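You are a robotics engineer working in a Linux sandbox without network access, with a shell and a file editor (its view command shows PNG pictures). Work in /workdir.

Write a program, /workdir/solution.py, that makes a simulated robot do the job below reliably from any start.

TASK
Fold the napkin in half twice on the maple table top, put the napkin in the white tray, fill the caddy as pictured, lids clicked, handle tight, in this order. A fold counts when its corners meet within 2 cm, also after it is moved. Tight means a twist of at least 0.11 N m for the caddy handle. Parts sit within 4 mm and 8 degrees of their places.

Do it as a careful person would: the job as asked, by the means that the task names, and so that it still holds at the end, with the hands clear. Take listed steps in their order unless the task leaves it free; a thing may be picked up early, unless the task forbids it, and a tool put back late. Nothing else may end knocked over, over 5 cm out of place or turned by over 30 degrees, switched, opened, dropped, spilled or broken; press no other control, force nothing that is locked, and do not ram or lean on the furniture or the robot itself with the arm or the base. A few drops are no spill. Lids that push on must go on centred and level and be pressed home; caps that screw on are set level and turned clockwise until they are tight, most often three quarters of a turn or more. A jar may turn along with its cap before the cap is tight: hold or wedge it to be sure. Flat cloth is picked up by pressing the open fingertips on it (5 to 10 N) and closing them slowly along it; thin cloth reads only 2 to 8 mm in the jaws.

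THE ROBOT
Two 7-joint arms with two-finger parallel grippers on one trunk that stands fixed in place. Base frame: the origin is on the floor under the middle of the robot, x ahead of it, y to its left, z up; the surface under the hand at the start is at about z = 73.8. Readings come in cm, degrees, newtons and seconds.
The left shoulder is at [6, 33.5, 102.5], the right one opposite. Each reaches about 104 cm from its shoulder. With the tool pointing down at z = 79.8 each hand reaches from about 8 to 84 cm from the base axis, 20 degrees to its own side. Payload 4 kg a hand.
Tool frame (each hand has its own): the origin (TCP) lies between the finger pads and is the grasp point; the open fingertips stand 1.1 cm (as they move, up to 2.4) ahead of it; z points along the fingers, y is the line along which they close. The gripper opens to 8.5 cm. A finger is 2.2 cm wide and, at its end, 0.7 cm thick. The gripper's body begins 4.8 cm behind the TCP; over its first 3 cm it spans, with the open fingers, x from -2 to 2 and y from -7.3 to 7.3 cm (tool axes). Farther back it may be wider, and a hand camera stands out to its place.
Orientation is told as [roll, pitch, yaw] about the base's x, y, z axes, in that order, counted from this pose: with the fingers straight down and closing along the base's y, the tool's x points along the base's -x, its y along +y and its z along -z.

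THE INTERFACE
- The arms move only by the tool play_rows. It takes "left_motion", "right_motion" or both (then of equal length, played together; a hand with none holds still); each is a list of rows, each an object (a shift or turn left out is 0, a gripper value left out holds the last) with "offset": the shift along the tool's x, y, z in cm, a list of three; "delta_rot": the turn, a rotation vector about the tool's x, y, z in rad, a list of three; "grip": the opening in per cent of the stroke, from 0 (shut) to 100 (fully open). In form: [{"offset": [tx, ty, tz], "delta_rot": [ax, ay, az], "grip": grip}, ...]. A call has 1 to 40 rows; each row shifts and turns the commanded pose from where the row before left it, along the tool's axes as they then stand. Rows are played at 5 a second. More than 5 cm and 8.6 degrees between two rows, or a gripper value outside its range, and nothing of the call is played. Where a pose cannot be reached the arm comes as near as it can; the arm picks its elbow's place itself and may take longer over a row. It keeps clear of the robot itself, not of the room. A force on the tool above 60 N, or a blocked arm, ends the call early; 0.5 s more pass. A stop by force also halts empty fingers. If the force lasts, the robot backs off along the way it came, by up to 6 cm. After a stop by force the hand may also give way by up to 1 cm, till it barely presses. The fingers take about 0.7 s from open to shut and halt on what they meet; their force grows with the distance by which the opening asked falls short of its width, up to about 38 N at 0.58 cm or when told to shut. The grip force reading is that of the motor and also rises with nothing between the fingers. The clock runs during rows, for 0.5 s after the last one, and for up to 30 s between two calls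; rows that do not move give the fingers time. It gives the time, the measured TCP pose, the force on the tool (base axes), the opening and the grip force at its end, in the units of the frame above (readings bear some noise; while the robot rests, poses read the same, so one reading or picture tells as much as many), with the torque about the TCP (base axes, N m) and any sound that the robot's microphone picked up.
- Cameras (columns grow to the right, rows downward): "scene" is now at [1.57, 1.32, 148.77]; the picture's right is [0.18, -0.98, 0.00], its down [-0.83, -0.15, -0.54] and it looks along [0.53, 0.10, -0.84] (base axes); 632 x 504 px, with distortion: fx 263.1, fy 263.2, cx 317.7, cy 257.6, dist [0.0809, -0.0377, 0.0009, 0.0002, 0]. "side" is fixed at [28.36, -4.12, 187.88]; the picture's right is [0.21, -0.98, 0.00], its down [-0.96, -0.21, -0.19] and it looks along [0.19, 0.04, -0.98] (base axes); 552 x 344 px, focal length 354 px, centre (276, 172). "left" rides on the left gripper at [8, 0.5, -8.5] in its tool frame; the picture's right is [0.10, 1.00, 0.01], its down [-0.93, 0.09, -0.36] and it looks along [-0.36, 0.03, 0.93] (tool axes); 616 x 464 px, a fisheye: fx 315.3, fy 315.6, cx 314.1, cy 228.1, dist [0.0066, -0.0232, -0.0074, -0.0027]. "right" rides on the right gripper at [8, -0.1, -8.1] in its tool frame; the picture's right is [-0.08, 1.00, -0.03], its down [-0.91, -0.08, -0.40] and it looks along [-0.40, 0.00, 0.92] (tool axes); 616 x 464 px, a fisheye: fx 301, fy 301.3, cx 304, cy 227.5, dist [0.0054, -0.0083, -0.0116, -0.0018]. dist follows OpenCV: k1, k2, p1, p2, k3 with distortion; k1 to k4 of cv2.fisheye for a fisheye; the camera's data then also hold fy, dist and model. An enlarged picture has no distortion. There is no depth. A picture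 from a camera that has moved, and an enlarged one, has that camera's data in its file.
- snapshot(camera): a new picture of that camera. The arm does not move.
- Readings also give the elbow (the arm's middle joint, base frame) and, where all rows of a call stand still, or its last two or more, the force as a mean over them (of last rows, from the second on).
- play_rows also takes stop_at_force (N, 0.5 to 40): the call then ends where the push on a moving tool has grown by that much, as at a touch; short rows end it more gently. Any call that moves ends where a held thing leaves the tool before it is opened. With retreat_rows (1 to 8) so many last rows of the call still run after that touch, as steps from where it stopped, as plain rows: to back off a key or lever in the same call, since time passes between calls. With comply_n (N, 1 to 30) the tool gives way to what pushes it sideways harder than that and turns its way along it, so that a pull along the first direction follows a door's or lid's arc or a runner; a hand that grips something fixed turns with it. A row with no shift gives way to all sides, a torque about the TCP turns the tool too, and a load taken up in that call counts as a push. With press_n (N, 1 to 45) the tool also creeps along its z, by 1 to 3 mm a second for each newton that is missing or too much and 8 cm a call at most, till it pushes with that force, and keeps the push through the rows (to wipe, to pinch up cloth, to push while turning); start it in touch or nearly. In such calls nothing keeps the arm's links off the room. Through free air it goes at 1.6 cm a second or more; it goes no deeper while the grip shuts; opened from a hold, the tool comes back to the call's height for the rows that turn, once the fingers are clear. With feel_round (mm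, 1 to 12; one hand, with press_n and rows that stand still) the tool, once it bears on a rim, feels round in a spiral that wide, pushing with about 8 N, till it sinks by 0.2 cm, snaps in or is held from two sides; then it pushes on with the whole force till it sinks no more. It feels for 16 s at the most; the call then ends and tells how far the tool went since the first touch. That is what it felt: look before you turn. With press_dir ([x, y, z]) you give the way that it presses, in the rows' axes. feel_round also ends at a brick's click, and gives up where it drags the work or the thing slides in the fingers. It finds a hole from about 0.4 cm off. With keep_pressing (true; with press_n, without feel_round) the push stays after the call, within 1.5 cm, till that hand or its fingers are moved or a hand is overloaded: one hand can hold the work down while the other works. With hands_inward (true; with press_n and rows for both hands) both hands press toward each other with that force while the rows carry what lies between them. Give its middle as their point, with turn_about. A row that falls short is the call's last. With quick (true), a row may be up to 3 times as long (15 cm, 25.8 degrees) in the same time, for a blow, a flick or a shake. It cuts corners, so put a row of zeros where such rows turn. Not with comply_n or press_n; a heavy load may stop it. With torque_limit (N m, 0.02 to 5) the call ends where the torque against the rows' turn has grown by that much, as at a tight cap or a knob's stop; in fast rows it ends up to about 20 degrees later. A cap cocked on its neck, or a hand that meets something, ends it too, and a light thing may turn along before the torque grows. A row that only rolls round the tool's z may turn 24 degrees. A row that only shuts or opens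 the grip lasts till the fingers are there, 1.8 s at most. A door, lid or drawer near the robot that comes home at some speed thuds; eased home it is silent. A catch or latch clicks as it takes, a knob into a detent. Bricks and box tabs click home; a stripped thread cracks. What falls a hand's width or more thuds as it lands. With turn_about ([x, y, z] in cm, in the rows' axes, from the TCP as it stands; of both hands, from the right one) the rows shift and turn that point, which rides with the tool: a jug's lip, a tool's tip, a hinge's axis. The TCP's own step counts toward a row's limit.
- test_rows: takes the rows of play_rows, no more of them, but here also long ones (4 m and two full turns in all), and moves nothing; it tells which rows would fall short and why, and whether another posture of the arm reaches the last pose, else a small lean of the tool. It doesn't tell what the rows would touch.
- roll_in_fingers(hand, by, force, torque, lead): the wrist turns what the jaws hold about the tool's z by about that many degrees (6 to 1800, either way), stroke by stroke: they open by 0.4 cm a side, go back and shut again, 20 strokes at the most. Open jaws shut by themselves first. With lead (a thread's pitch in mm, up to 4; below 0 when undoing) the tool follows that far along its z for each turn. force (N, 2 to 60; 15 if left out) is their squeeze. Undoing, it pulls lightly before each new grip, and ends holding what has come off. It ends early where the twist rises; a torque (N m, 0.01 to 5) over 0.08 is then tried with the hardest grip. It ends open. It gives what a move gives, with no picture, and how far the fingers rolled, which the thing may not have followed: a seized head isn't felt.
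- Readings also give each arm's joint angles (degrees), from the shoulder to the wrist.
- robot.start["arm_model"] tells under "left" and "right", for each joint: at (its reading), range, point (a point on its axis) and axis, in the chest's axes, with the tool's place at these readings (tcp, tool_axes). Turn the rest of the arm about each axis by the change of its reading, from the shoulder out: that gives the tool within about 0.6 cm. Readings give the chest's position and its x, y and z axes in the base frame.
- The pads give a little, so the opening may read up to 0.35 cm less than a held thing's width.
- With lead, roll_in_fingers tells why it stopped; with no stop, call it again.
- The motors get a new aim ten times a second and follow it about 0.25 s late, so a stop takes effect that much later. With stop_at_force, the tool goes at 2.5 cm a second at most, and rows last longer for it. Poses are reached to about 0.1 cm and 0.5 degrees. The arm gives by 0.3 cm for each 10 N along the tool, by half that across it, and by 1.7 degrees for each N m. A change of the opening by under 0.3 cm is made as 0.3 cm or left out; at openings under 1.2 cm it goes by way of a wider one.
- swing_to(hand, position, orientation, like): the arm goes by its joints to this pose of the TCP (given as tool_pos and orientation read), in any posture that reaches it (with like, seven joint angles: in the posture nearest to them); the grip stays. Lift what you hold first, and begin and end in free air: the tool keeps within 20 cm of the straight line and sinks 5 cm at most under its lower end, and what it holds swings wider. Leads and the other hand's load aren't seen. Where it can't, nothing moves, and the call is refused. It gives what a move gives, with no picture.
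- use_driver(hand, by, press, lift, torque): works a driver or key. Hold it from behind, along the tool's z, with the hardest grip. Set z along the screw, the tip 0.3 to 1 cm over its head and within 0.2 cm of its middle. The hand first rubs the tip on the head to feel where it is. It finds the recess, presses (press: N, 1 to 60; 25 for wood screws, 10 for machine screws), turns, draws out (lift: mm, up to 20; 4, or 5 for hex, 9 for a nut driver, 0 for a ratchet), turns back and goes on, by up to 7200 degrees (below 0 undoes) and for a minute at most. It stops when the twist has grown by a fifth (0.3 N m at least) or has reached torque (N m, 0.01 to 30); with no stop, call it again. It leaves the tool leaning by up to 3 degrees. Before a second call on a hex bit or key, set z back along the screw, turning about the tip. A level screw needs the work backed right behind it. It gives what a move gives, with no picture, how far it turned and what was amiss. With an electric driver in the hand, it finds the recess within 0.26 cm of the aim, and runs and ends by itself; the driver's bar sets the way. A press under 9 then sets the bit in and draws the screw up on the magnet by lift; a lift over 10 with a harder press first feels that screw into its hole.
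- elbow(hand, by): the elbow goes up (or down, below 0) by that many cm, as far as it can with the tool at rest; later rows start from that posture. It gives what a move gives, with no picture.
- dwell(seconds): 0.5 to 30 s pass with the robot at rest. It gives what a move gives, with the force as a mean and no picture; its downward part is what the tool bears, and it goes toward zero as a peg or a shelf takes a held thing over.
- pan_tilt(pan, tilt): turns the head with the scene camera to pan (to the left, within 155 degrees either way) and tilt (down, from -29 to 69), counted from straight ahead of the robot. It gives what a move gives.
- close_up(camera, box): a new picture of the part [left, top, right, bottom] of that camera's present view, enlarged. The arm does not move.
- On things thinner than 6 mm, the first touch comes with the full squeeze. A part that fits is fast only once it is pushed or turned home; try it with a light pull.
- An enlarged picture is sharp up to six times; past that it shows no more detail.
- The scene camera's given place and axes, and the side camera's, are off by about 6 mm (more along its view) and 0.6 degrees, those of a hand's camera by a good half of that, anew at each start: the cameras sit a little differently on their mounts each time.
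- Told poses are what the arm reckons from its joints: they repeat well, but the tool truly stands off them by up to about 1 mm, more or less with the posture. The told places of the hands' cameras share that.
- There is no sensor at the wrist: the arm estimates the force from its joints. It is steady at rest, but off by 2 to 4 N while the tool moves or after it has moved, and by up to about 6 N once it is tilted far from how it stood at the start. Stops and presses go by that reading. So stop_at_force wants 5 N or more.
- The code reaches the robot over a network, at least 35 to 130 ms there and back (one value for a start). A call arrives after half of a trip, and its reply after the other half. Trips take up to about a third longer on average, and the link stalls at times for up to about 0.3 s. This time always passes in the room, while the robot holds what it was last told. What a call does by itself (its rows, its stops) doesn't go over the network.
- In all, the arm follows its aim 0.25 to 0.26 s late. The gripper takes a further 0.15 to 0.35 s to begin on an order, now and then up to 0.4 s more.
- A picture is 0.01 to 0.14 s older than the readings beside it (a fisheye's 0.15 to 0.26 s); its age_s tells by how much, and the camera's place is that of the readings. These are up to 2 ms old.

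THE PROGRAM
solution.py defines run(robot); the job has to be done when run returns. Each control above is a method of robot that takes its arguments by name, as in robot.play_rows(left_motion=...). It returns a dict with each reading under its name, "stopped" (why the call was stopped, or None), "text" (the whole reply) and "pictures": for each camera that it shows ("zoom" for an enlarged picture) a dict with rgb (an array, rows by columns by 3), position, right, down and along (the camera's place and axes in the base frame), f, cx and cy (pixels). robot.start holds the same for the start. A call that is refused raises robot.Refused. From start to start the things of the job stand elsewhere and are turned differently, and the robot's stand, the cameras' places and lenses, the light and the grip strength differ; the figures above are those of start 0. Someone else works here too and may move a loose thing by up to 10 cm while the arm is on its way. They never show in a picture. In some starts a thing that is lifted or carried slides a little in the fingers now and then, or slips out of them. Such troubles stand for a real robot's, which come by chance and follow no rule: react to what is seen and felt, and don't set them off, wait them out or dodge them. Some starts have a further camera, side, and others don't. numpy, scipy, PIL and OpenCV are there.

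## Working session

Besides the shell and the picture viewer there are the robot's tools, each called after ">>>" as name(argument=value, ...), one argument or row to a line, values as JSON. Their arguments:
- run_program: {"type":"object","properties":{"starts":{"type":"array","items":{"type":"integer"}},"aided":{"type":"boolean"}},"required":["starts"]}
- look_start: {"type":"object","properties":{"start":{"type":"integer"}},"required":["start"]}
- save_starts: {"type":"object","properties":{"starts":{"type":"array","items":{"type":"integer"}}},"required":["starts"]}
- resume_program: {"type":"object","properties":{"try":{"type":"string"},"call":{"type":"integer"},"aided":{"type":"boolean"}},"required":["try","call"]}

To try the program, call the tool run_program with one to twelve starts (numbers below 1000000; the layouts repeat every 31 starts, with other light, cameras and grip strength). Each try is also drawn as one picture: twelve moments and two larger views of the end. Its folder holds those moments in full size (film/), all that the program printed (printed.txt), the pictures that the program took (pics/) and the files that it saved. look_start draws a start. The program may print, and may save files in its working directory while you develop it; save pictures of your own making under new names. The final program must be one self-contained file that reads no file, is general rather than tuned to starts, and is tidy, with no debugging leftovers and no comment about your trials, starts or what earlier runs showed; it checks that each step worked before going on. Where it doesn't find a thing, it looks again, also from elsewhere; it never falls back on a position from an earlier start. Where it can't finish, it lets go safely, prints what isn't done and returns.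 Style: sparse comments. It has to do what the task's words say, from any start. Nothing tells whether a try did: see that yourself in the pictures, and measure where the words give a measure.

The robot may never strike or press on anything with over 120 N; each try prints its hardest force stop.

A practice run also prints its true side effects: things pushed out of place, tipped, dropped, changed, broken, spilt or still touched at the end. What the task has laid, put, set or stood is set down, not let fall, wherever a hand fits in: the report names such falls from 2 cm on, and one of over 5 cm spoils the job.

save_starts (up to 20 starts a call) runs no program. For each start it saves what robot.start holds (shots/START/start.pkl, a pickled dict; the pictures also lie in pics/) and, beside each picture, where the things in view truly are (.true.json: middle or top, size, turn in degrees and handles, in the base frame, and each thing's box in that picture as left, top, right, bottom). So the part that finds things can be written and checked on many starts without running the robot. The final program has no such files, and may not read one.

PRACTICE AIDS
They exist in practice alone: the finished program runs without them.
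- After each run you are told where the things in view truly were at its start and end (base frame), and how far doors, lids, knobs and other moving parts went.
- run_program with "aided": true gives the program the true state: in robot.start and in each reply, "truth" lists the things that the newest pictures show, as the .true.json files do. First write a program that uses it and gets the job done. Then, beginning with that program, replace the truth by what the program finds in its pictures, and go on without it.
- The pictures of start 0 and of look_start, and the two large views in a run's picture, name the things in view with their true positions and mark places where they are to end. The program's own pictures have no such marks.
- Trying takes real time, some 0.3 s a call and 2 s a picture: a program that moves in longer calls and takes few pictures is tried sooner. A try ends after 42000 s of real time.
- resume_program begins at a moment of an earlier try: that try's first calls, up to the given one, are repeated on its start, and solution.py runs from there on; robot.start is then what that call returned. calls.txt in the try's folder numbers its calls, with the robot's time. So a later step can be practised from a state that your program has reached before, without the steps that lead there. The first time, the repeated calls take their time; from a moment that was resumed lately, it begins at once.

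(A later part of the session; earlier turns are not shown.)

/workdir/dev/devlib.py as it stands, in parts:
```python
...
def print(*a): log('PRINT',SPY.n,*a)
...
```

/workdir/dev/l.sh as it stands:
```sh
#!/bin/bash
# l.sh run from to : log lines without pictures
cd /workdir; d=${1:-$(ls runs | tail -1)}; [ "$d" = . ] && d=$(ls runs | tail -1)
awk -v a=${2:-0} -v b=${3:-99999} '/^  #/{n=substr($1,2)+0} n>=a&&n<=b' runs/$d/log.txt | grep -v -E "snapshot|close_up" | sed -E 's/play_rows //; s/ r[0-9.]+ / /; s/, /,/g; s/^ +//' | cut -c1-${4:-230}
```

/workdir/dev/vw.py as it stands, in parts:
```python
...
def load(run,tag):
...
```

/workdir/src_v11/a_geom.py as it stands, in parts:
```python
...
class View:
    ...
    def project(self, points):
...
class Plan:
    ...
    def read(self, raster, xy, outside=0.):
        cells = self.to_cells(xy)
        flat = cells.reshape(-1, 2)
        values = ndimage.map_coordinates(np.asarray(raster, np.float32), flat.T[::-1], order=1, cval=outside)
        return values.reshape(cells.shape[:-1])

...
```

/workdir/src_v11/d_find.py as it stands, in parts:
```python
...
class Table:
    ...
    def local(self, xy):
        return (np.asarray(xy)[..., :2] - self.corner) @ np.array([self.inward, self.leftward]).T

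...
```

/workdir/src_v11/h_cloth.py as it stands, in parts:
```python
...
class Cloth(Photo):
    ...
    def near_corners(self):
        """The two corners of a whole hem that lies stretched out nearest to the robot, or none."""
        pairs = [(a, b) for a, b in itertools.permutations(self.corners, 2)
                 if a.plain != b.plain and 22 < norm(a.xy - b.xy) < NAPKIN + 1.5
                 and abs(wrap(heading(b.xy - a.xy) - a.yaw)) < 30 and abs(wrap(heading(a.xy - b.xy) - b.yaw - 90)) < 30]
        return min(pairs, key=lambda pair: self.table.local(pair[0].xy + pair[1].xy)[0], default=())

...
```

View /workdir/pics/m.png

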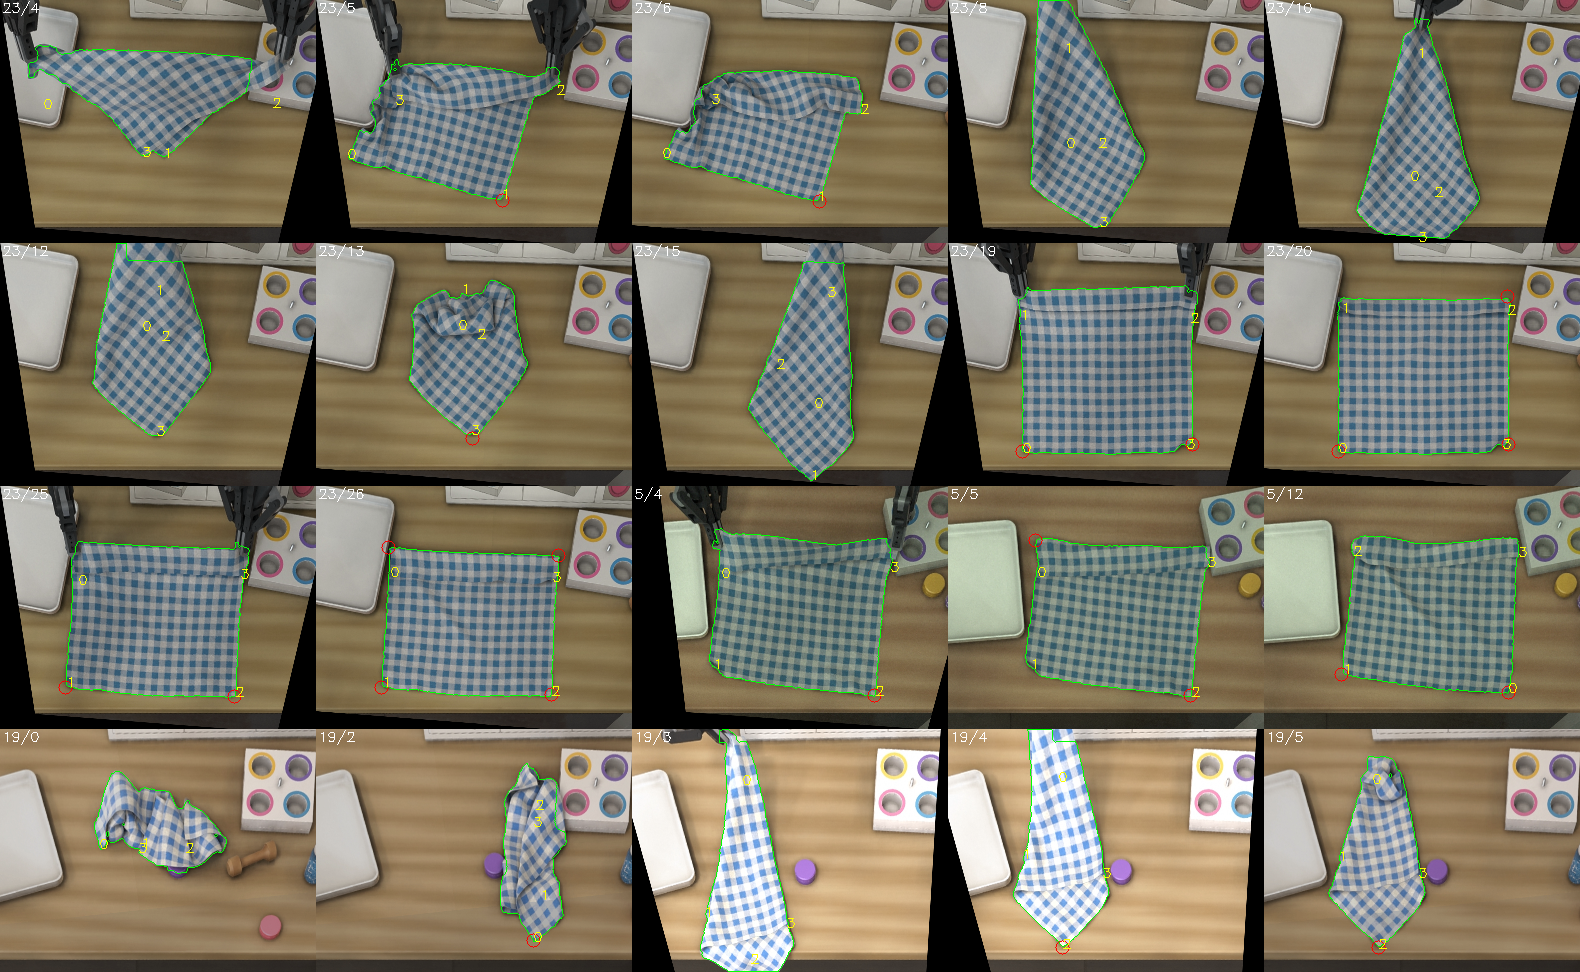

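```bash
cd /workdir && cat dev/vw.py dev/fake.py; cat src/f_parts.py; dev/l.sh 115_start8 24 37 200
```

```text
# offline: load(run,tag) -> site with .cloth, truth
import pickle,glob,types
src=''.join(open(f).read() for f in sorted(glob.glob('/workdir/src/*.py')))
exec(compile(src,'src','exec'))
np.set_printoptions(precision=2,suppress=True,linewidth=200)
def log(*a): pass
def snapshot(*a): pass
class Fake:
    Refused=KeyError
    def __init__(s,k): s.start=pickle.load(open(f'/workdir/dev/starts/{k}.pkl','rb'))
def load(run,tag):
    k=int(run.split('start')[1]); bot=Bot(Fake(k)); site=Site(bot); b=bot
    d=pickle.load(open(f'/workdir/runs/{run}/state_{tag}.pkl','rb'))
    b.errors,b.whites,b.wood=d['errors'],d['whites'],d['wood']; site.table=Table.__new__(Table); site.table.__dict__.update(d['table'])
    site.caddy,site.tray=Sighting(*d['caddy']),Sighting(*d['tray']); site.parts={n:Sighting(*p) for n,p in d['parts'].items()}
    site.fitted,site.ahead,site.arm,site.heap=d['fitted'],d['ahead'],getattr(b,d['arm']),d['heap']
    v,truth=pickle.load(open(f'/workdir/runs/{run}/view_{tag}.pkl','rb')); v['rgb']=cv2.imdecode(v['rgb'],1)
    view=View.__new__(View); view.__dict__.update(v)
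    site.cloth=Cloth(site,view,site.table.spot(17,48),36)
    return site,truth
# offline site from the true places: fake(k)
exec(open('/workdir/dev/vw.py').read()); exec(open('/workdir/dev/truth.py').read())
class Fake2:
    Refused=KeyError
    def __init__(s,k): s.start=pickle.load(open(f'/workdir/shots/{k}/start.pkl','rb'))
def fake(k,parts=False):
    T=truth(k); site=Site(Bot(Fake2(k))); t=T['maple table top']; tb=site.table=Table.__new__(Table)
    tb.z=t['top'][2]; tb.yaw=wrap(t['yaw']+90,180); tb.inward,tb.leftward=way(tb.yaw),way(tb.yaw+90)
    tb.corner=np.array(t['top'][:2])-tb.inward*t['size'][1]/2-tb.leftward*t['size'][0]/2; tb.boards=[]
    g=lambda n:Sighting(np.array((T[n].get('centre') or T[n]['top'])[:2]),T[n].get('yaw',0))
    site.caddy=g('sprinkle caddy'); site.tray=g([n for n in T if 'tray' in n][0])
    site.cloth=types.SimpleNamespace(spots=np.zeros((1,2)))
    site.arm=site.bot.right
    for n in T if parts else ():
        if 'shaker' in n: site.parts['lid' if 'lid' in n else 'shaker',n.split()[0]]=g(n)
        if n=='caddy handle': site.parts[LYING_HANDLE]=g(n)
    return site,Folder(Picker(site)),T


ALL_ROUND = range(0, 360, 10)
TILTS = range(-40, 41, 5)

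Grasp = collections.namedtuple('Grasp', 'width gap tips back')
GRASPS = {'shaker': Grasp(3.6, 5.2, 3., 1.3), 'lying shaker': Grasp(3.6, 5.2, 0.5, 1.3),
          'handle': Grasp(2.75, 4.6, 6.3, 1.6), 'lying handle': Grasp(1.4, 3.2, 0.3, 1.05),
          'lid': Grasp(3.9, 5.2, 0.2, 0.6), 'lying lid': Grasp(3.9, 5.4, 0.7, 1.2),
          'upturned lid': Grasp(3.9, 5.2, 0.2, 0.6)}


def title(name):
    return f'{name[1]} {name[0].split()[-1]}'


class Picker:
    """Picks up, rights and sets down the small parts."""

    def __init__(self, site):
        self.site, self.bot, self.arm = site, site.bot, site.arm
        self.name = self.offset = self.grip_axes = self.grip_yaw = None

    def grips(self, name, part, tilts=TILTS, skip=(), facing=0.):
        """For each tilt, the best way to hold a part from above."""
        grasp, lying = GRASPS[name[0]], bool(KINDS[name[0]].length)
        if lying:
            yaws, leans = tilted(part.yaw + facing + np.repeat([0, -20, 20], 3), tilts)
            leans += (way(yaws + 90) * np.resize([0, -14, 14], len(yaws))).T
        else:
            yaws, leans = tilted(ALL_ROUND, tilts)
        rise = np.abs(tool(yaws, leans)[:, 2]) @ [1.1, grasp.gap / 2, grasp.back]
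        points = at(part.xy, self.site.level(part.foot + grasp.tips)) + np.outer(rise, UP)
        stances = self.site.stances(self.arm, points, tip_reach(grasp.width) - grasp.back, yaws, leans, grasp.gap,
                                    (name, *skip))
        askew = np.abs(wrap(yaws - part.yaw, 180)) * lying
        stances = [stance._replace(cost=stance.cost + more) for stance, more in zip(stances, askew)]
        each = len(stances) // len(tilts)
        return [min(stances[i:i + each], key=lambda stance: stance.cost) for i in range(0, len(stances), each)]

    def chooser(self, name, goal, skip=()):
        """Chooses the grip that suits both the part's place and its goal."""
        lying = bool(KINDS[name[0]].length)

        def choose(part):
            pairs = [pair for facing in (0, 180)[:1 + lying]
                     for pair in zip(self.grips(name, part, facing=facing), self.grips(name, goal, TILTS, skip, facing))]
            return min(pairs, key=lambda pair: pair[0].cost + (0.3 if lying else 1) * pair[1].cost)[0]
        return choose

    def hover(self, stance, gap=None, height=7.):
        """Go above a pose, higher where something is in the way, and take a picture."""
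        site, arm, R = self.site, self.arm, stance.axes
        carried = ([self.name], self.load()) if self.name else ()
        for more in np.arange(0, 8, 1.5):
            pos = arm.within_reach(stance.pos + (height + more) * UP, R)
            if site.clearance(pos[None], R[None], gap or arm.gap, *carried) > 0.8:
                break
        site.travel(arm, pos, R, gap, *carried)
        return self.bot.look(arm.name)

    def approach(self, name, choose):
        """Hover over a part and find it in the hand's picture; search for it and right it where need be."""
        site = self.site
        for _ in range(7):
            state = site.state_of(name) or self.search(name)
            if state != name:
                self.tip_over(state)
                continue
            view = self.hover(choose(site.parts[name]), GRASPS[name[0]].gap)
            known = site.parts.pop(name)
            seen = site.sight(view, name, known.xy, 2.5, known.foot)
            if not seen:
                site.refuted += [known.xy] * bool(KINDS[name[0]].length and known.score < 1)
            elif name[0] == 'lid' and is_hollow(view, seen.xy, site.level(LID_HEIGHT)):
                site.parts['upturned lid', name[1]] = seen
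            else:
                return seen._replace(yaw=known.yaw + wrap(seen.yaw - known.yaw, 180) * bool(KINDS[name[0]].length))
        raise Trouble(f'the {title(name)} is not where it was seen')

    def take(self, name, choose):
        """Grip a part in the way that choose gives for it."""
        self.site.parts[name] = self.approach(name, choose)
        self.grasp(name, choose)

    def grasp(self, name, choose):
        site, arm, grasp, seen = self.site, self.arm, GRASPS[name[0]], self.site.parts[name]
        _, pos, R = choose(seen)
        if angle_between(R, arm.axes) > 12:
            self.hover(Stance(0, pos, R))
        arm.move(pos + 4.5 * UP, R)
        if arm.move(pos, R, speed=0.5, settle=1, stop_at_force=8) and arm.pos[2] > pos[2] + 0.3:
            arm.shift(6 * UP)
            raise Trouble(f'the fingers met something on their way to the {title(name)}')
        arm.grip(0)
        if abs(arm.gap - grasp.width + 0.1) > 0.4:
            self.let_go(max(grasp.gap, arm.gap + 0.6))
            raise Trouble(f'the fingers missed the {title(name)}')
        if name[0] in FINDERS:
            seen = site.sight(self.bot.look(arm.name), name, seen.xy, 1., seen.foot) or seen
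        self.offset = arm.axes.T @ (at(seen.xy, site.level(seen.foot + KINDS[name[0]].mark)) - arm.pos) * [1, 0, 1]
        self.name, self.grip_axes = name, arm.axes
        self.grip_yaw = seen.yaw + wrap(heading(arm.axes[:, 1]) + 90 - seen.yaw, 180)
        del site.parts[name]

    def load(self):
        """The held part as balls in the tool frame."""
        kind = KINDS[self.name[0]]
        if kind.length:
            spots = [at(post, 0) for post in part_posts(self.name, Sighting(np.zeros(2), self.grip_yaw))]
        else:
            spots = [-UP * (kind.height - 1.2), -UP * 0.2]
        return [(*(self.offset + self.grip_axes.T @ spot), kind.radius + 0.2) for spot in spots]

    def placings(self, mark, spins=ALL_ROUND, skip=(), tip=np.eye(3)):
        """Ways to bring the held part's mark to a point, turned about the upright by each spin."""
        poses = [yaw_and_lean(turn(UP, spin) @ tip @ self.grip_axes) for spin in spins]
        yaws, leans = map(np.array, zip(*poses))
        return self.site.stances(self.arm, mark - tool(yaws, leans) @ self.offset, 0, yaws, leans,
                                 GRASPS[self.name[0]].width + 1, (self.name, *skip))

    def is_holding(self):
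        return bool(self.name) and abs(self.arm.gap - GRASPS[self.name[0]].width + 0.1) < 0.6

    def check_hold(self):
        if not self.is_holding():
            raise Trouble(f'the {title(self.name)} slipped out of the fingers')

    def has_slid(self, view):
        self.check_hold()
        mark = self.arm.pos + self.arm.axes @ self.offset
        seen = self.site.sight(view, self.name, mark[:2], 1.5, mark[2] - self.site.level(KINDS[self.name[0]].mark))
        log('slid', self.name, seen and (self.arm.axes[:2, :2].T @ (seen.xy - mark[:2]), round(seen.score, 2))) if not seen or norm(seen.xy - mark[:2]) > 0.1 else 0  # DEV
        return not seen or norm(seen.xy - mark[:2]) > 0.18

    def lower(self, stance, above=1.5, force=6):
        """Come down on a pose until the part bears; gives how high above the pose that was."""
        self.arm.move(stance.pos + above * UP, stance.axes, speed=2.5, settle=1)
        self.check_hold()
        self.arm.move(stance.pos - 0.5 * UP, stance.axes, speed=0.3, stop_at_force=force)
        return self.arm.pos[2] - stance.pos[2]

    def let_go(self, gap=None, rise=6.):
        arm = self.arm
        arm.grip(gap or GRASPS[self.name[0]].width + 1.1)
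        arm.move(arm.within_reach(arm.pos + rise * UP, arm.axes), speed=2.5)
        self.name = None

    def set_down(self, xy, yaws):
        name, site, spins = self.name, self.site, np.subtract(yaws, self.grip_yaw)
        stances = self.placings(at(xy, site.level(KINDS[name[0]].mark)), spins)
        best = np.argmin([stance.cost + 0.02 * abs(wrap(spin)) for stance, spin in zip(stances, spins)])
        site.travel(self.arm, stances[best].pos + 2 * UP, stances[best].axes, None, [name], self.load())
        self.lower(stances[best])
        site.parts[name] = Sighting(np.array(xy), yaws[best])
        self.let_go()

    def move(self, name, xy, yaws):
        self.take(name, self.chooser(name, Sighting(xy, yaws[0])))
        self.set_down(xy, yaws)

    def free_spot(self, name, wanted):
        """The place with the most room among those that wanted rates well, and the ways a part may face there."""
        site, lying = self.site, bool(KINDS[name[0]].length)
        spots = np.array([site.table.spot(depth, side) for depth in range(4, 42) for side in range(4, 60)])
        far = np.linalg.norm(spots - self.arm.shoulder[:2], axis=1)
        handy = 3 * site.bareness(spots, 3.) - 0.1 * np.maximum(0, 33 - far) - 0.6 * np.maximum(0, far - 68)
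        options = []
        for yaw in site.table.yaw + np.arange(0, 180 if lying else 1, 30):
            ends = [(spots + (x, y), radius) for x, y, radius, _ in part_posts(name, Sighting(np.zeros(2), yaw))]
            room = np.min([np.minimum(site.room_at(xy, [name]) - radius, site.table.local(xy).min(1) - 3.5)
                           for xy, radius in ends], axis=0)
            worth = np.minimum(room, 3.5) + 8 * np.minimum(room, 1) + np.min([wanted(xy) for xy, _ in ends], 0) + handy
            options.append((worth.max(), spots[worth.argmax()], yaw + np.arange(0, 360, 180 if lying else 10)))
        return max(options, key=lambda option: option[0])[1:]

    def side_grip(self, name, part):
        """The slanting grip with which a lying part can be tipped onto its foot."""
        point = at(part.xy, self.site.level(max(1.7, KINDS[name[0]].mark)))
        return self.site.stances(self.arm, point, 1.4, *tilted([part.yaw + 180], [-50]), GRASPS[name[0]].gap, [name])[0]

    def stage(self, name):
        """A clear place and direction for a part in which the side grip is easy."""
        site, options = self.site, []
        for depth, side in itertools.product(range(8, 34, 4), range(10, 60, 4)):
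            xy = site.table.spot(depth, side)
            room, far = site.room_at(xy, [name]), max(0, norm(xy - self.arm.shoulder[:2]) - 58)
            for turned in range(-75, 76, 25) if room > 4.5 else ():
                part = Sighting(xy, self.arm.bearing(xy) + turned)
                cramp = 20 * max(0, 6 - room) - 2 * min(room, 11) - min(depth, 12)
                options.append((self.side_grip(name, part).cost + cramp + far, part))
        if not options:
            raise Trouble(f'there is no room to right the {title(name)}')
        return min(options, key=lambda option: option[0])[1]

    def foot_is_ahead(self, name, part):
        """Look at the end that should be the foot; the handle's has the screw hole."""
        site = self.site
        point = at(part.xy + (7 if name == LYING_HANDLE else -6) * way(part.yaw), site.level(8.5))
        view = self.hover(site.stance(self.arm, point, 0, *tilted([part.yaw + 180], range(-20, 21, 5)), 6.), 6., 0)
        seen = site.sight(view, name, part.xy, 2.5)
        if not seen:
            raise Trouble(f'the {title(name)} is not where it was laid')
        if name == LYING_HANDLE:
            return has_hole(view, at(seen.xy + HANDLE_LENGTH / 2 * way(part.yaw), site.level(HANDLE_RADIUS)))
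        return abs(wrap(seen.yaw - part.yaw)) < 90

    def lay_ready(self, name):
        site, stage = self.site, self.stage(name)
        for _ in range(3):
            self.move(name, stage.xy, [stage.yaw] if KINDS[name[0]].length else ALL_ROUND)
            site.parts[name] = stage
            if name[0].endswith('lid') or self.foot_is_ahead(name, stage):
                return
            site.parts[name] = stage._replace(yaw=stage.yaw + 180)
        raise Trouble(f'the foot of the {title(name)} is not to be seen')

    def tip_over(self, name, is_ready=False):
        """Give a part a quarter turn toward the way it should stand."""
        site, arm, kind = self.site, self.arm, KINDS[name[0]]
        if not kind.tipped:
            raise Trouble(f'the {title(name)} does not lie as it seemed to')
        if not is_ready:
            self.lay_ready(name)
        (self.grasp if is_ready else self.take)(name, functools.partial(self.side_grip, name))
        xy = (arm.pos + arm.axes @ self.offset)[:2]
        upward = turn(at(way(self.grip_yaw + 90), 0), 90)
        spins = ALL_ROUND if kind.length else [0]
        stances = self.placings(at(xy, site.level(kind.length / 2 or kind.radius)), spins, tip=upward)
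        stance = stances[np.argmin([stance.cost + 0.05 * abs(wrap(spin)) for stance, spin in zip(stances, spins)])]
        if arm.shift(4.5 * UP, speed=2) or arm.move(stance.pos + 2 * UP, stance.axes):
            raise Trouble(f'the {title(name)} slipped while it was tipped')
        self.lower(stance, force=5)
        arm.grip(max(4., GRASPS[name[0]].gap))
        self.name, tipped = None, (kind.tipped, name[1])
        arm.move(arm.within_reach(arm.pos - 5 * arm.axes[:, 2] + 2 * UP, arm.axes), speed=1.5)
        site.parts[tipped] = Sighting(xy, self.grip_yaw)
        if tipped == HANDLE:
            site.stood_at = xy
        if KINDS[kind.tipped].tipped:
            self.tip_over(tipped, True)

    def search(self, name):
        """Look for a part with the head's camera, then with the hand's from several places."""
        site = self.site
        site.survey()
        site.add_fallen(site.scene, name, site.table.spot(28, 31), 33)
        for depth, side in ((26, 14), (10, 18), (30, 38), (12, 44)):
            if site.state_of(name):
                break
            point = at(site.table.spot(depth, side), site.level(24))
            view = self.hover(site.stance(self.arm, point, 0, *tilted(ALL_ROUND, TILTS), STROKE), STROKE, 0)
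            site.add_sightings(view, point[:2], 22)
            site.add_fallen(view, name, point[:2], 22)
        if not site.state_of(name):
            site.refuted = []
            raise Trouble(f'the {title(name)} is not to be found')
        return site.state_of(name)

    def recover(self):
        """After a mishap: set down what is still held, or take stock again."""
        self.bot.wait(1.)
        if self.name and self.arm.gap > 0.8:
            here = self.arm.pos[:2]
            self.set_down(*self.free_spot(self.name, lambda spots: -0.1 * np.linalg.norm(spots - here, axis=1)))
        else:
            self.name = None
            self.site.survey()

    def persist(self, step, *arguments, tries=6):
        for attempt in range(tries):
            try:
                if attempt:
                    self.recover()
                return step(*arguments)
            except Trouble as trouble:
                if attempt == tries - 1:
                    raise
                print(f'{trouble}; trying again')
#24  t52.0 R [47.46,-5.03,87.27] [0.1,0.0,-140.0] F[-0.8,-2.3,2.1] g5.21 j[7,45,-47,89,36,62,-23] 
#26  t52.9 R [47.28,-5.0,84.73] [0.1,0.0,-140.0] F[-2.1,-0.1,1.5] g5.21 j[8,46,-45,91,37,58,-24] 
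#27 {'stop_at_force': 8} t55.5 R [47.31,-5.13,80.25] [0.1,0.0,-140.0] F[-0.1,-0.7,1.1] g5.21 j[10,50,-42,93,40,53,-26] 
#28  t57.3 R [47.32,-5.12,80.28] [0.1,0.0,-140.0] F[-0.2,-0.8,1.2] g3.56 j[10,50,-42,93,40,53,-26] 
#30  t61.4 R [56.3,-32.84,82.09] [-0.1,0.0,-168.7] F[-0.3,0.5,1.1] g3.56 j[-23,47,-39,92,35,54,-17] 
#31  t62.3 R [56.38,-32.83,81.79] [0.0,0.0,-168.7] F[-0.2,-0.2,0.7] g3.56 j[-22,48,-39,92,35,54,-17] 
#32 {'stop_at_force': 6} t64.3 R [56.4,-32.69,80.29] [0.0,0.0,-168.2] F[-1.3,-1.0,2.5] g3.56 j[-22,49,-38,92,36,52,-17] stopped in row 7 (right hand): the force on the tool changed by as much as was a
#33  t65.3 R [56.4,-32.69,80.29] [0.0,0.0,-168.2] F[-1.1,-1.1,2.4] g4.73 j[-22,49,-38,92,36,52,-17] 
#34  t66.4 R [56.34,-32.72,86.25] [0.0,0.1,-168.2] F[1.1,-2.5,0.8] g4.73 j[-23,44,-40,89,32,59,-14] 
strays {'wooden handle': 16,'pink lid': 0,'purple lid': 2}
#35  t69.0 R [36.77,-8.83,84.43] [0.1,0.0,-140.0] F[-0.2,-0.4,0.8] g5.21 j[6,36,-46,112,36,47,-33] 
#37  t69.9 R [36.69,-8.82,81.85] [0.1,-0.1,-140.0] F[0.1,-0.1,0.5] g5.21 j[8,39,-43,114,39,43,-36] 
```

```bash
cd /workdir && cat > /tmp/a.py <<'EOF'
exec(open('dev/vw.py').read())
site,tr=load('115_start23',20)
print([(site.table.local(c.xy).round(1),c.yaw,round(c.score,2),c.plain) for c in site.cloth.corners], site.cloth.near_corners())
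for t in (0,1):
    site,tr=load('115_start8',t); print({n:p.xy.round(1).tolist() for n,p in site.parts.items()})
v=site.cloth.view; c=v.project(np.array([52,-25,76.])).astype(int); cv2.imwrite('pics/m.png',v.rgb[max(0,c[1]-250):c[1]+250,c[0]-330:c[0]+330,::-1])
EOF
python3 /tmp/a.py
```

```text
[(array([ 2.4, 61.9]), np.int64(268), 0.92, np.True_), (array([31.8, 29.6]), np.int64(92), 0.73, np.True_), (array([ 3.7, 29.6]), np.int64(0), 0.73, np.True_)] ()
{('lying handle', 'wooden'): [41.0, -26.5], ('shaker', 'blue'): [47.4, -5.1], ('shaker', 'purple'): [48.6, -21.4], ('shaker', 'pink'): [61.3, -26.6], ('shaker', 'yellow'): [70.9, -30.1], ('lid', 'pink'): [36.7, -8.8], ('lid', 'purple'): [40.7, -19.4], ('lid', 'yellow'): [40.9, -36.4], ('lid', 'blue'): [49.0, -34.3]}
{('lying handle', 'wooden'): [41.0, -26.5], ('shaker', 'purple'): [48.6, -21.4], ('shaker', 'pink'): [56.9, -28.1], ('shaker', 'yellow'): [70.9, -30.1], ('shaker', 'blue'): [56.4, -32.7], ('lid', 'yellow'): [40.9, -36.4], ('lid', 'blue'): [49.0, -34.3], ('lid', 'pink'): [64.3, -32.6]}
```

View /workdir/pics/m.png

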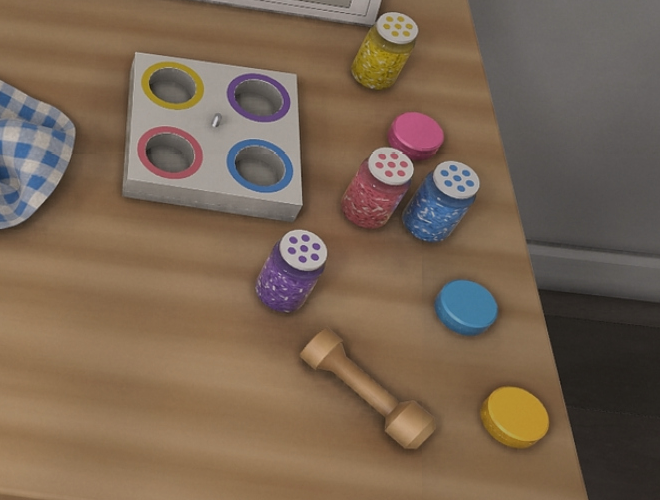

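```bash
cd /workdir && sed -n 1,99p src/e_site.py; sed -n 172,306p src/e_site.py
```

```text
ROUGH_TABLE_HEIGHT = 74.
STAND_FRONT = 17.
HANDLE, LYING_HANDLE = ('handle', 'wooden'), ('lying handle', 'wooden')
FINDERS = {'shaker': find_shakers, 'lid': find_lids}

Stance = collections.namedtuple('Stance', 'cost pos axes')

# A part's mark is the point on it that the pictures give; tipped is what a quarter turn makes of it.
Kind = collections.namedtuple('Kind', 'radius height length mark tipped')
KINDS = {'shaker': Kind(SHAKER_RADIUS, SHAKER_HEIGHT, 0, SHAKER_HEIGHT, None),
         'lid': Kind(LID_RADIUS, LID_HEIGHT, 0, LID_HEIGHT, None),
         'handle': Kind(HANDLE_RADIUS, HANDLE_LENGTH, 0, HANDLE_LENGTH, None),
         'lying shaker': Kind(SHAKER_RADIUS, 2 * SHAKER_RADIUS, SHAKER_HEIGHT, SHAKER_RADIUS, 'shaker'),
         'lying lid': Kind(LID_RADIUS, 2 * LID_RADIUS, LID_HEIGHT, LID_RADIUS, 'lid'),
         'lying handle': Kind(HANDLE_RADIUS, 2 * HANDLE_RADIUS, HANDLE_LENGTH, HANDLE_RADIUS, 'handle'),
         'upturned lid': Kind(LID_RADIUS, LID_HEIGHT, 0, LID_HEIGHT, 'lying lid')}


def hand_balls(gap):
    """The hand as balls in the tool frame: x, y, z and radius."""
    reach, pad = tip_reach(gap), gap / 2
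    finger = [(x, pad + 0.4 + 0.1 * z, reach - z, 0.45) for x in (-0.7, 0.7) for z in (0.45, 1.3, 2.2)]
    finger += [(0, pad + 0.8, reach - 3.4, 1.1), (0, pad + 1.5, reach - 5.2, 1.6), (0, 3.2 + pad / 2, -6.3, 2.)]
    half = np.array(finger + [(0, 1.6, -6.6, 2.)])
    body = [(0, 0, -12, 4.3), (0, 0, -18, 4.8), (0, 0, -24, 4.8), (0, 0, -30, 5.5), (-4.8, 0, -12.5, 2.2)]
    camera = [(8.6, 0, -9.7, 2.2), (6, 0, -12, 1.5), (5.5, 0, -18, 4.2), (5.8, 2.9, -16.3, 2.3), (5.8, -2.9, -16.3, 2.3)]
    return np.vstack([half, half * [1, -1, 1, 1], body, camera])


def part_posts(name, part):
    kind = KINDS[name[0]]
    end = max(0, kind.length / 2 - 1.2)
    return [(*(part.xy + s * way(part.yaw)), kind.radius + 0.3 * bool(s), part.foot + kind.height) for s in {-end, 0, end}]


def tilted(yaws, tilts):
    """All these yaws with all these leans about the line along which the fingers close."""
    yaws, tilts = (np.ravel(v).astype(float) for v in np.meshgrid(yaws, tilts))
    return yaws, (way(yaws) * tilts).T


class Site:
    """What stands where on the table, and how the hands get about between it."""

    def __init__(self, bot):
        self.bot = bot
        self.ahead = bot.state['head pan, tilt'][0]
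        self.table = self.caddy = self.tray = self.cloth = self.scene = self.arm = self.stood_at = None
        self.heap, self.refuted = [], []
        self.parts = {}
        self.fitted = {}

    def level(self, height):
        return self.table.z + height

    def well(self, colour):
        return self.caddy.xy + spun(WELLS[colour], self.caddy.yaw)

    def in_tray(self, xy, margin):
        return np.abs((xy - self.tray.xy) @ way(self.tray.yaw + np.array([0, 90]))).max(-1) < TRAY_HALF + margin

    def posts(self, skip=()):
        """Everything on the table as upright cylinders: x, y, radius and height."""
        posts = [post for name, part in self.parts.items() if name not in skip for post in part_posts(name, part)]
        posts += [(*(self.caddy.xy if name == HANDLE else self.well(name[1])), KINDS[name[0]].radius, top)
                  for name, top in self.fitted.items() if name not in skip]
        if 'caddy' not in skip:
            posts += [(*(self.caddy.xy + spun(offset, self.caddy.yaw)), 1.7, CADDY_HEIGHT)
                      for offset in itertools.product(np.linspace(-5.1, 5.1, 5), repeat=2)]
        if 'tray' not in skip:
            rim = Outline.square(TRAY_HALF - 0.6, 0.3, 14).placed(self.tray.xy, self.tray.yaw)
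            posts += [(p.real, p.imag, 0.8, TRAY_HEIGHT) for p in rim.points]
        if 'napkin' not in skip:
            posts += self.heap
        return np.reshape(posts, (-1, 4))

    def room(self, centres, radii, skip=()):
        """The distance from each ball to the nearest thing on the table."""
        heights = centres[..., 2] - self.table.z
        room = np.full(heights.shape, 30.)
        posts = self.posts(skip)
        flat = centres.reshape(-1, 3)[:, :2]
        posts = posts[np.all((posts[:, :2] > flat.min(0) - 10) & (posts[:, :2] < flat.max(0) + 10), axis=1)]
        for x, y, radius, top in posts:
            aside, above = np.hypot(centres[..., 0] - x, centres[..., 1] - y) - radius, heights - top
            room = np.minimum(room, np.hypot(np.maximum(aside, 0), np.maximum(above, 0))
                              + np.minimum(np.maximum(aside, above), 0))
        for foot, yaw in self.table.boards:
            behind, across = ((centres[..., :2] - foot) @ way(yaw + a) for a in (0, 90))
            beyond = np.array([(BOARD_SLOPE * heights - behind - 0.5) * 0.89, behind - BOARD_FOOT,
                               np.abs(across) - BOARD_HALF - 0.5, heights - BOARD_HEIGHT])
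            room = np.minimum(room, np.linalg.norm(np.maximum(beyond, 0), axis=0) + np.minimum(beyond.max(0), 0))
        return room - radii

    def room_at(self, xy, skip=()):
        return self.room(np.insert(np.asarray(xy, float), 2, self.table.z, axis=-1), 0., skip)

    def explore(self):
        """Find the table, the caddy and the tray, turning the head where they are not in view."""
        straight = self.ahead
        for pan in (0, -30, 30, -60, 60):
            self.ahead = straight + pan
            self.park()
            self.bot.call('pan_tilt', pan=self.ahead, tilt=53)
            self.scene = view = self.bot.panorama()
            self.bot.whites['scene'] = view.white = white_of(view.rgb)
            self.table = Table(view, ROUGH_TABLE_HEIGHT)
            self.bot.wood = view.wood = self.table.wood
            if self.take_stock():
                self.arm = min(self.bot.arms, key=lambda arm: norm(self.caddy.xy - arm.shoulder[:2]) + 8 * arm.side)
                return
        raise Trouble('the caddy and the tray are not to be seen')

    def survey(self):
        self.park()
        self.scene = self.bot.panorama()
        self.take_stock()

    def take_stock(self):
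        view, table = self.scene, self.table
        caddy = find_caddy(view, table.spot(28, 35), 42, self.level(CADDY_HEIGHT), table.in_view) or self.caddy
        tray = find_tray(view, table.spot(28, 70), 48, self.level(TRAY_HEIGHT), table.in_view) or self.tray
        if not (caddy and tray):
            return False
        self.caddy, self.tray = caddy, tray
        known, self.parts = self.parts, {}
        for name, part in known.items():
            seen = name[0] not in FINDERS and part.score > 0.5 and self.sight(view, name, part.xy, 2., part.foot)
            if seen:
                self.parts[name] = part._replace(xy=seen.xy)
        self.add_sightings(view, table.spot(28, table.local(caddy.xy)[1] + 10), 42)
        self.cloth = Cloth(self, view, table.spot(24, table.local(tray.xy)[1] - 18), 44)
        self.heap = self.cloth.posts()
        return True

    def look_at_tray(self):
        view = self.bot.zoom('scene', at(self.tray.xy, self.table.z), 26)
        self.tray = find_tray(view, self.tray.xy, 28, self.level(TRAY_HEIGHT), self.table.in_view) or self.tray

    def look_at_cloth(self, middle, radius=22):
        self.cloth = Cloth(self, self.bot.zoom('scene', at(middle, self.table.z), radius), middle, radius + 8)
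        self.heap = self.cloth.posts()
        if self.cloth.area < 20:
            raise Trouble('the napkin is not to be seen')

    def sight(self, view, name, middle, radius, foot=0., allowed=None):
        """Where a picture shows this part round about a place, or None."""
        (kind, colour), allowed = name, allowed or within(middle, radius)
        z = self.level(foot + KINDS[kind].mark)
        if name == HANDLE:
            seen = find_upright_handle(view, middle, radius, z)
        elif kind == 'lying shaker':
            seen = find_lying_shaker(view, middle, radius, z, allowed, colour)
        elif KINDS[kind].length:
            seen = find_lying(view, middle, radius, z, allowed, LID_PROFILE if colour in HUES else HANDLE_PROFILE, colour)
        else:
            found = FINDERS[kind.split()[-1]](view, middle, radius + 4, z, allowed)
            seen = next((part for part in found if hue_gap(part.shade, colour) < 40), None)
        return seen and seen._replace(foot=foot)

    def state_of(self, name):
        """The name under which a part is known, whichever way up it is, or None."""
        return next((other for other in (*self.parts, *self.fitted)
                     if other[1] == name[1] and other[0].split()[-1] == name[0].split()[-1]), None)

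    def add_sightings(self, view, middle, half):
        """Note the parts in a picture that are not yet known."""
        for kind, find in FINDERS.items():
            seen = by_colour(find(view, middle, half, self.level(KINDS[kind].mark), self.unclaimed))
            self.parts.update({(kind, colour): part for colour, part in seen.items() if not self.state_of((kind, colour))})
        self.add_fallen(view, HANDLE, middle, half)

    def add_fallen(self, view, name, middle, half):
        """Look for a missing part on its side, also on top of the caddy."""
        if self.state_of(name):
            return
        lying = (f'lying {name[0].split()[-1]}', name[1])
        seen = [(lying, self.sight(view, lying, middle, half, 0., self.off_tray))]
        if name[1] in HUES or self.stood_at is not None:
            seen.append((lying, self.sight(view, lying, self.caddy.xy, CADDY_HALF, CADDY_HEIGHT, self.on_caddy)))
        if name[1] not in HUES and self.stood_at is not None:
            seen.append((HANDLE, self.sight(view, HANDLE, self.stood_at, 12)))
        name, part = max(seen, key=lambda pair: pair[1].score if pair[1] else 0)
        if part:
            self.parts[name] = part

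    def unclaimed(self, view, xy, z):
        """Which places on a level are in view and do not show a thing that is known already."""
        free = self.table.in_view(view, xy, z)
        claims = [(self.caddy.xy, CADDY_HALF, CADDY_HEIGHT), (self.tray.xy, TRAY_HALF, TRAY_HEIGHT)]
        claims += [(part.xy, 1.7, height) for name, part in self.parts.items() if name != LYING_HANDLE
                   for height in np.arange(KINDS[name[0]].height, 0, -1.4)]
        claims += [(self.well(name[1]), 1.7, height) for name, top in self.fitted.items() if name != HANDLE
                   for height in (top, top - 2)]
        for middle, radius, height in claims:
            seen_at = view.eye[:2] + (middle - view.eye[:2]) * (view.eye[2] - z) / (view.eye[2] - self.level(height))
            free &= np.linalg.norm(xy - seen_at, axis=-1) > radius
        return free & (self.table.local(xy)[..., 1] < self.table.local(self.tray.xy)[1] + 5)

    def unrefuted(self, xy):
        return np.all([np.linalg.norm(xy - spot, axis=-1) > 2.5 for spot in self.refuted], axis=0)

    def off_tray(self, view, xy, z):
        """A strip of wood between the tray and the napkin can look like the handle."""
        return self.unclaimed(view, xy, z) & ~self.in_tray(xy, 4.) & self.unrefuted(xy)

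    def on_caddy(self, view, xy, z):
        return within(self.caddy.xy, CADDY_HALF + 1)(view, xy, z) & self.unrefuted(xy)

    def bareness(self, spots, radius):
        """The share of bare wood round each spot."""
        photo = Photo(self.scene, self.caddy.xy, 45, self.table.z, 0.25)
        return photo.read(photo.mean(np.abs(photo.tint - self.table.wood) < 0.16, radius), spots)

    def feel_table(self):
        """Find the table's height by touching a bare spot beside the caddy."""
        arm, table = self.arm, self.table
        spots = Plan(self.caddy.xy, 30, 1.5).xy
        bare = self.bareness(spots, 4.5)
        room = np.minimum(self.room_at(spots), table.local(spots).min(2))
        worth = (60 * bare + 3 * np.minimum(room, 7) - 0.1 * np.linalg.norm(spots - table.spot(16, 36), axis=2)
                 - np.maximum(0, np.abs(np.linalg.norm(spots - arm.shoulder[:2], axis=2) - 50) - 16))
        spot = spots[np.unravel_index(worth.argmax(), worth.shape)]
        _, pos, R = self.stance(arm, at(spot, table.z), tip_reach(0), *tilted(range(0, 360, 15), [0]), 0)
        self.travel(arm, pos + 9 * UP, R, 0)
        arm.move(pos + 4 * UP, R)
        if not arm.move(pos - 4 * UP, R, speed=0.4, stop_at_force=6):
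            raise Trouble('the table top was not felt')
        table.z = arm.tip[2]
        arm.shift(5 * UP)

    def landmarks(self, view):
```

```bash
cd /workdir && cat src/g_caddy.py
```

```text
WELL_FLOOR, STUD_REST, LID_SEAT = 0.8, 3., 6.2
THREAD_PITCH, FREE_TURNS = 0.1, 5.2


class Assembly:
    """Builds the caddy: the handle, then the shakers, then their lids."""

    def __init__(self, picker):
        self.picker, self.site, self.bot, self.arm = picker, picker.site, picker.bot, picker.arm
        self.home = self.site.caddy

    def relocate_caddy(self, view):
        site = self.site
        top = site.level(CADDY_HEIGHT)
        caddy = (find_caddy(view, site.caddy.xy, 12, top, within(site.caddy.xy, 2))
                 or find_caddy(view, site.caddy.xy, 22, top, site.table.in_view))
        if not caddy:
            raise Trouble('the caddy is not in view')
        moved = norm(caddy.xy - site.caddy.xy) + abs(wrap(caddy.yaw - site.caddy.yaw)) / 12
        site.caddy = caddy
        return moved

    def bring(self, goal, skip):
        """Carry the held part over its goal in the caddy, look at both and give the pose that seats it."""
        picker = self.picker
        for _ in range(3):
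            stances = picker.placings(goal(), skip=skip)
            best = int(np.argmin([stance.cost for stance in stances]))
            aside = stances[best]._replace(pos=stances[best].pos - 3 * at(unit(stances[best].axes[:2, 0]), 0))
            view = picker.hover(aside, height=7.5)
            if picker.has_slid(view):
                raise Trouble(f'the {title(picker.name)} slid in the fingers')
            if self.relocate_caddy(view) < 1.5:
                return view, lambda mark: picker.placings(mark, [ALL_ROUND[best]], skip)[0]
        raise Trouble('the caddy keeps moving')

    def feel_in(self, stance):
        self.arm.play([{}] * 5, press_n=8, feel_round=3, press_dir=(self.arm.axes.T @ -UP).tolist())
        self.arm.move(at(self.arm.pos, stance.pos[2] - 0.4), speed=0.3, stop_at_force=6)
        return self.arm.pos[2] - stance.pos[2]

    def mount_handle(self):
        site, picker = self.site, self.picker
        picker.take(HANDLE, lambda part: picker.grips(HANDLE, part, [0])[0])

        def goal():
            return at(site.caddy.xy, site.level(STUD_REST + HANDLE_LENGTH))

        stance = self.bring(goal, ['caddy'])[1](goal())
        if picker.lower(stance, 2.2) > 0.25 and self.feel_in(stance) > 0.25:
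            raise Trouble('the handle did not go on the stud')
        picker.name = None
        site.fitted[HANDLE] = CADDY_HEIGHT + HANDLE_LENGTH

    def roll(self, angle, step=23., sink=0., **options):
        count = int(np.ceil(abs(angle) / step)) or 1
        row = {'delta_rot': [0, 0, np.radians(angle) / count], 'offset': [0, 0, sink / count]}
        return self.arm.play([row] * count, **options)

    def wound(self):
        """How far the wrist has rolled clockwise from its middle."""
        return self.arm.side * self.arm.joints[6]

    def regrip_knob(self, wound=-160.):
        """Open, roll the wrist back, and shut again round the knob where the picture shows the caddy."""
        arm, site = self.arm, self.site
        arm.grip(4.4)
        self.roll(wound - self.wound())
        self.relocate_caddy(self.bot.look(arm.name))
        arm.move(at(site.caddy.xy, site.level(11.2)), tool(yaw_and_lean(arm.axes)[0]))
        arm.grip(0)
        if arm.gap < 2.2:
            self.picker.let_go(4.6)
            raise Trouble('the fingers missed the knob')

    def twist_of(self, angle, step):
        self.roll(angle, step, press_n=6)
        return self.arm.reading('ft_torque')[2]

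    def tighten(self):
        """Turn under a light press, which keeps the caddy from turning along; true once the twist is there."""
        twists = [0.]
        while len(twists) < 15 and self.wound() < 105:
            twists.append(self.twist_of(24, 8))
            if twists[-1] > 0.15 and twists[-1] + twists[-2] > 0.36:
                twist = np.mean([self.twist_of(3, 1.5) for _ in range(10)])
                log('twists', np.array(twists), round(twist, 2))  # DEV
                if twist > 0.18:
                    return True
        return False

    def spin_on(self):
        """Run the handle down its thread in long strokes, as long as the caddy does not turn along."""
        left = 360 * FREE_TURNS
        for _ in range(9):
            before = self.site.caddy.yaw
            self.regrip_knob()
            if left < 20 or abs(wrap(self.site.caddy.yaw - before)) > 15:
                break
            angle = min(left, 155 - self.wound())
            self.arm.play([{'offset': [0, 0, 0.1]}])
            self.roll(angle, sink=THREAD_PITCH * angle / 360)
            left -= angle

    def return_to_knob(self):
        site, picker = self.site, self.picker
        for _ in range(3):
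            view = picker.hover(picker.grips(HANDLE, site.caddy._replace(foot=STUD_REST), [0])[0], 4.6)
            if self.relocate_caddy(view) < 0.5:
                break
        if not site.sight(view, HANDLE, site.caddy.xy, 1., STUD_REST - 0.3):
            del site.fitted[HANDLE]
            raise Trouble('the handle is off the stud')
        self.regrip_knob()

    def screw_handle(self):
        if HANDLE in self.site.fitted:
            self.return_to_knob()
        else:
            self.mount_handle()
            self.home = self.site.caddy
            self.spin_on()
        for _ in range(10):
            if self.tighten():
                return self.set_caddy_back()
            self.regrip_knob()
        self.picker.let_go(4.6)
        raise Trouble('the handle does not get tight')

    def set_caddy_back(self):
        """Where the caddy has turned along, lift it by its handle and set it down as it stood."""
        arm, site, home = self.arm, self.site, self.home
        self.regrip_knob(60.)
        if abs(wrap(site.caddy.yaw - home.yaw)) > 10 or norm(site.caddy.xy - home.xy) > 2:
            pos, R = at(home.xy, arm.pos[2]), turn(UP, home.yaw - site.caddy.yaw) @ arm.axes
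            arm.shift(0.5 * UP, speed=0.3)
            arm.move(pos + 0.5 * UP, R, speed=0.6)
            arm.move(pos - 0.3 * UP, R, speed=0.2, stop_at_force=6)
            site.caddy = home
        self.picker.let_go(4.6)

    def seat_shaker(self, colour):
        site, picker, name = self.site, self.picker, ('shaker', colour)
        picker.take(name, picker.chooser(name, Sighting(site.well(colour), 0., foot=WELL_FLOOR)))

        def goal():
            return at(site.well(colour), site.level(WELL_FLOOR + SHAKER_HEIGHT))

        stance = self.bring(goal, [])[1](goal())
        self.arm.move(at(stance.pos, self.arm.pos[2]), stance.axes)
        if picker.lower(stance, 3.) > 0.4 and self.feel_in(stance) > 0.4:
            raise Trouble(f'the {title(name)} did not go into its well')
        picker.check_hold()
        site.fitted[name] = WELL_FLOOR + SHAKER_HEIGHT
        picker.let_go()

    def set_lid(self, colour):
        site, picker, name, shaker = self.site, self.picker, ('lid', colour), ('shaker', colour)
        picker.take(name, picker.chooser(name, Sighting(site.well(colour), 0., foot=LID_SEAT), [shaker]))
        top = site.level(LID_SEAT + LID_HEIGHT)
        view, seat = self.bring(lambda: at(site.well(colour), top), [shaker])
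        seen = site.sight(view, shaker, site.well(colour), 0.6, WELL_FLOOR)
        log('shaker off well', seen and seen.xy - site.well(colour)) if not seen or norm(seen.xy - site.well(colour)) > 0.2 else 0  # DEV
        stance = seat(at(seen.xy if seen else site.well(colour), top))
        self.arm.move(at(stance.pos, self.arm.pos[2]), stance.axes)
        if picker.lower(stance, 2.2, 8) > 0.3 and self.feel_in(stance) > 0.3:
            raise Trouble(f'the {title(name)} does not sit on its shaker')
        picker.check_hold()
        site.fitted[name] = LID_SEAT + LID_HEIGHT
        picker.let_go(rise=2.6)

    def press_lid(self, colour):
        """Press on the lid with the shut fingertips, harder each time, until it clicks."""
        site, arm = self.site, self.arm
        arm.grip(0)
        R = arm.axes
        pos = at(site.well(colour), site.level(LID_SEAT + LID_HEIGHT)) - tip_reach(0) * R[:, 2]
        pos += R[:, 0] * np.clip(15 * R[2, 0], -1, 1)
        arm.move(pos + 0.4 * UP, R, speed=1.)
        heard = self.bot.clicks
        for force in (22, 34, 45):
            arm.play([{}] * 4, press_n=force, press_dir=(R.T @ -UP).tolist())
            log('press', force, arm.force, arm.gap, arm.pos - pos, self.bot.clicks) if force > 40 else 0  # DEV
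            if self.bot.clicks > heard:
                break
        arm.move(pos + 6 * UP, R, speed=2.)
        return self.bot.clicks > heard

    def close_shaker(self, colour):
        heard = self.bot.clicks
        self.set_lid(colour)
        if self.bot.clicks == heard and not self.press_lid(colour):
            raise Trouble(f'the {colour} lid did not click')

    def build(self):
        self.picker.persist(self.screw_handle, tries=8)
        for step in (self.seat_shaker, self.close_shaker):
            for colour in sorted(WELLS, key=lambda colour: -norm(self.site.well(colour) - self.arm.shoulder[:2])):
                self.picker.persist(step, colour)
```

```bash
cd /workdir && grep -n "NAP 7 \|NAP 13 " runs/115_start23/log.txt; dev/l.sh 115_start23 138 165 210 | cut -c1-170
```

```text
183:NAP 7 call 155 0.46
215:NAP 13 call 181 0.43
#138  t289.7 L [34.67,52.99,106.99] [0.2,0.4,-145.0] F[-0.8,-0.2,-0.7] g3.19 j[-34,5,1,96,0,78,0] R [30.0,-58.61,107.15] [0.3,0.1,133.2] F[-0.1,0.3,-1.7] g3.19 j[-75,8,-3
NAP 6 call 147 0.58
take -81 (4.7,14,True) proper
#148  t302.9 L [31.24,-1.86,85.96] [0.1,-9.4,-15.9] F[-1.5,0.7,0.1] g4.68 j[28,34,-44,112,44,45,98] 
#149  t304.0 L [31.32,-1.88,83.13] [-0.1,-10.3,-16.3] F[-0.3,0.2,-0.6] g4.68 j[31,36,-40,114,50,40,93] 
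#150  t305.4 L [31.34,-1.82,77.57] [-0.1,-10.1,-15.8] F[-0.8,1.4,0.7] g4.68 j[36,42,-32,116,59,33,84] 
#151 {'press_n': 14} t308.9 L [32.12,-0.08,77.49] [-0.4,-10.4,-15.8] F[-1.8,-3.9,14.3] g0.44 j[34,41,-31,119,61,30,83] 
pinched 12 [('left',[5.5,43.8],0.44)]
#152  t310.4 L [32.16,0.34,80.52] [0.0,-9.8,-15.9] F[1.6,0.6,-0.3] g0.21 j[30,38,-36,118,54,36,90] 
#153  t319.1 L [19.08,-3.23,122.12] [6.6,-3.0,137.3] F[1.6,0.0,0.5] g0.21 j[47,13,-25,61,-2,107,-29] 
#154  t325.0 L [56.9,5.56,86.06] [-8.1,-17.4,139.7] F[0.9,-1.1,0.4] g0.21 j[30,60,-11,47,18,91,2] 
NAP 7 call 155 0.46
#156  t327.3 L [57.85,5.41,93.95] [-7.6,-17.3,139.9] F[0.8,-0.2,-1.4] g0.21 j[30,58,-10,35,18,104,6] 
NAP 8 call 157 0.44
#158  t329.3 L [57.84,5.94,100.58] [-0.3,-10.3,137.9] F[-0.2,-0.2,-0.9] g0.21 j[25,51,-14,36,13,104,9] 
NAP 9 call 159 0.37
#160  t330.6 L [57.84,5.92,100.57] [-0.4,-10.3,138.0] F[-0.8,-0.4,-1.2] g0.21 j[25,51,-14,36,13,104,9] 
#161  t335.6 L [19.31,0.67,122.23] [6.7,-3.5,137.3] F[1.0,0.2,-0.4] g0.21 j[39,9,-28,66,-4,107,-25] 
#162  t341.3 L [56.65,-1.39,86.14] [-4.6,-14.5,138.9] F[-1.0,1.4,1.6] g0.21 j[33,65,-16,36,19,96,0] 
NAP 10 call 163 0.47
#164  t343.5 L [57.56,-1.04,94.47] [0.9,-9.4,137.9] F[0.4,0.7,0.6] g0.21 j[29,58,-18,33,15,100,3] 
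NAP 11 call 165 0.45
```

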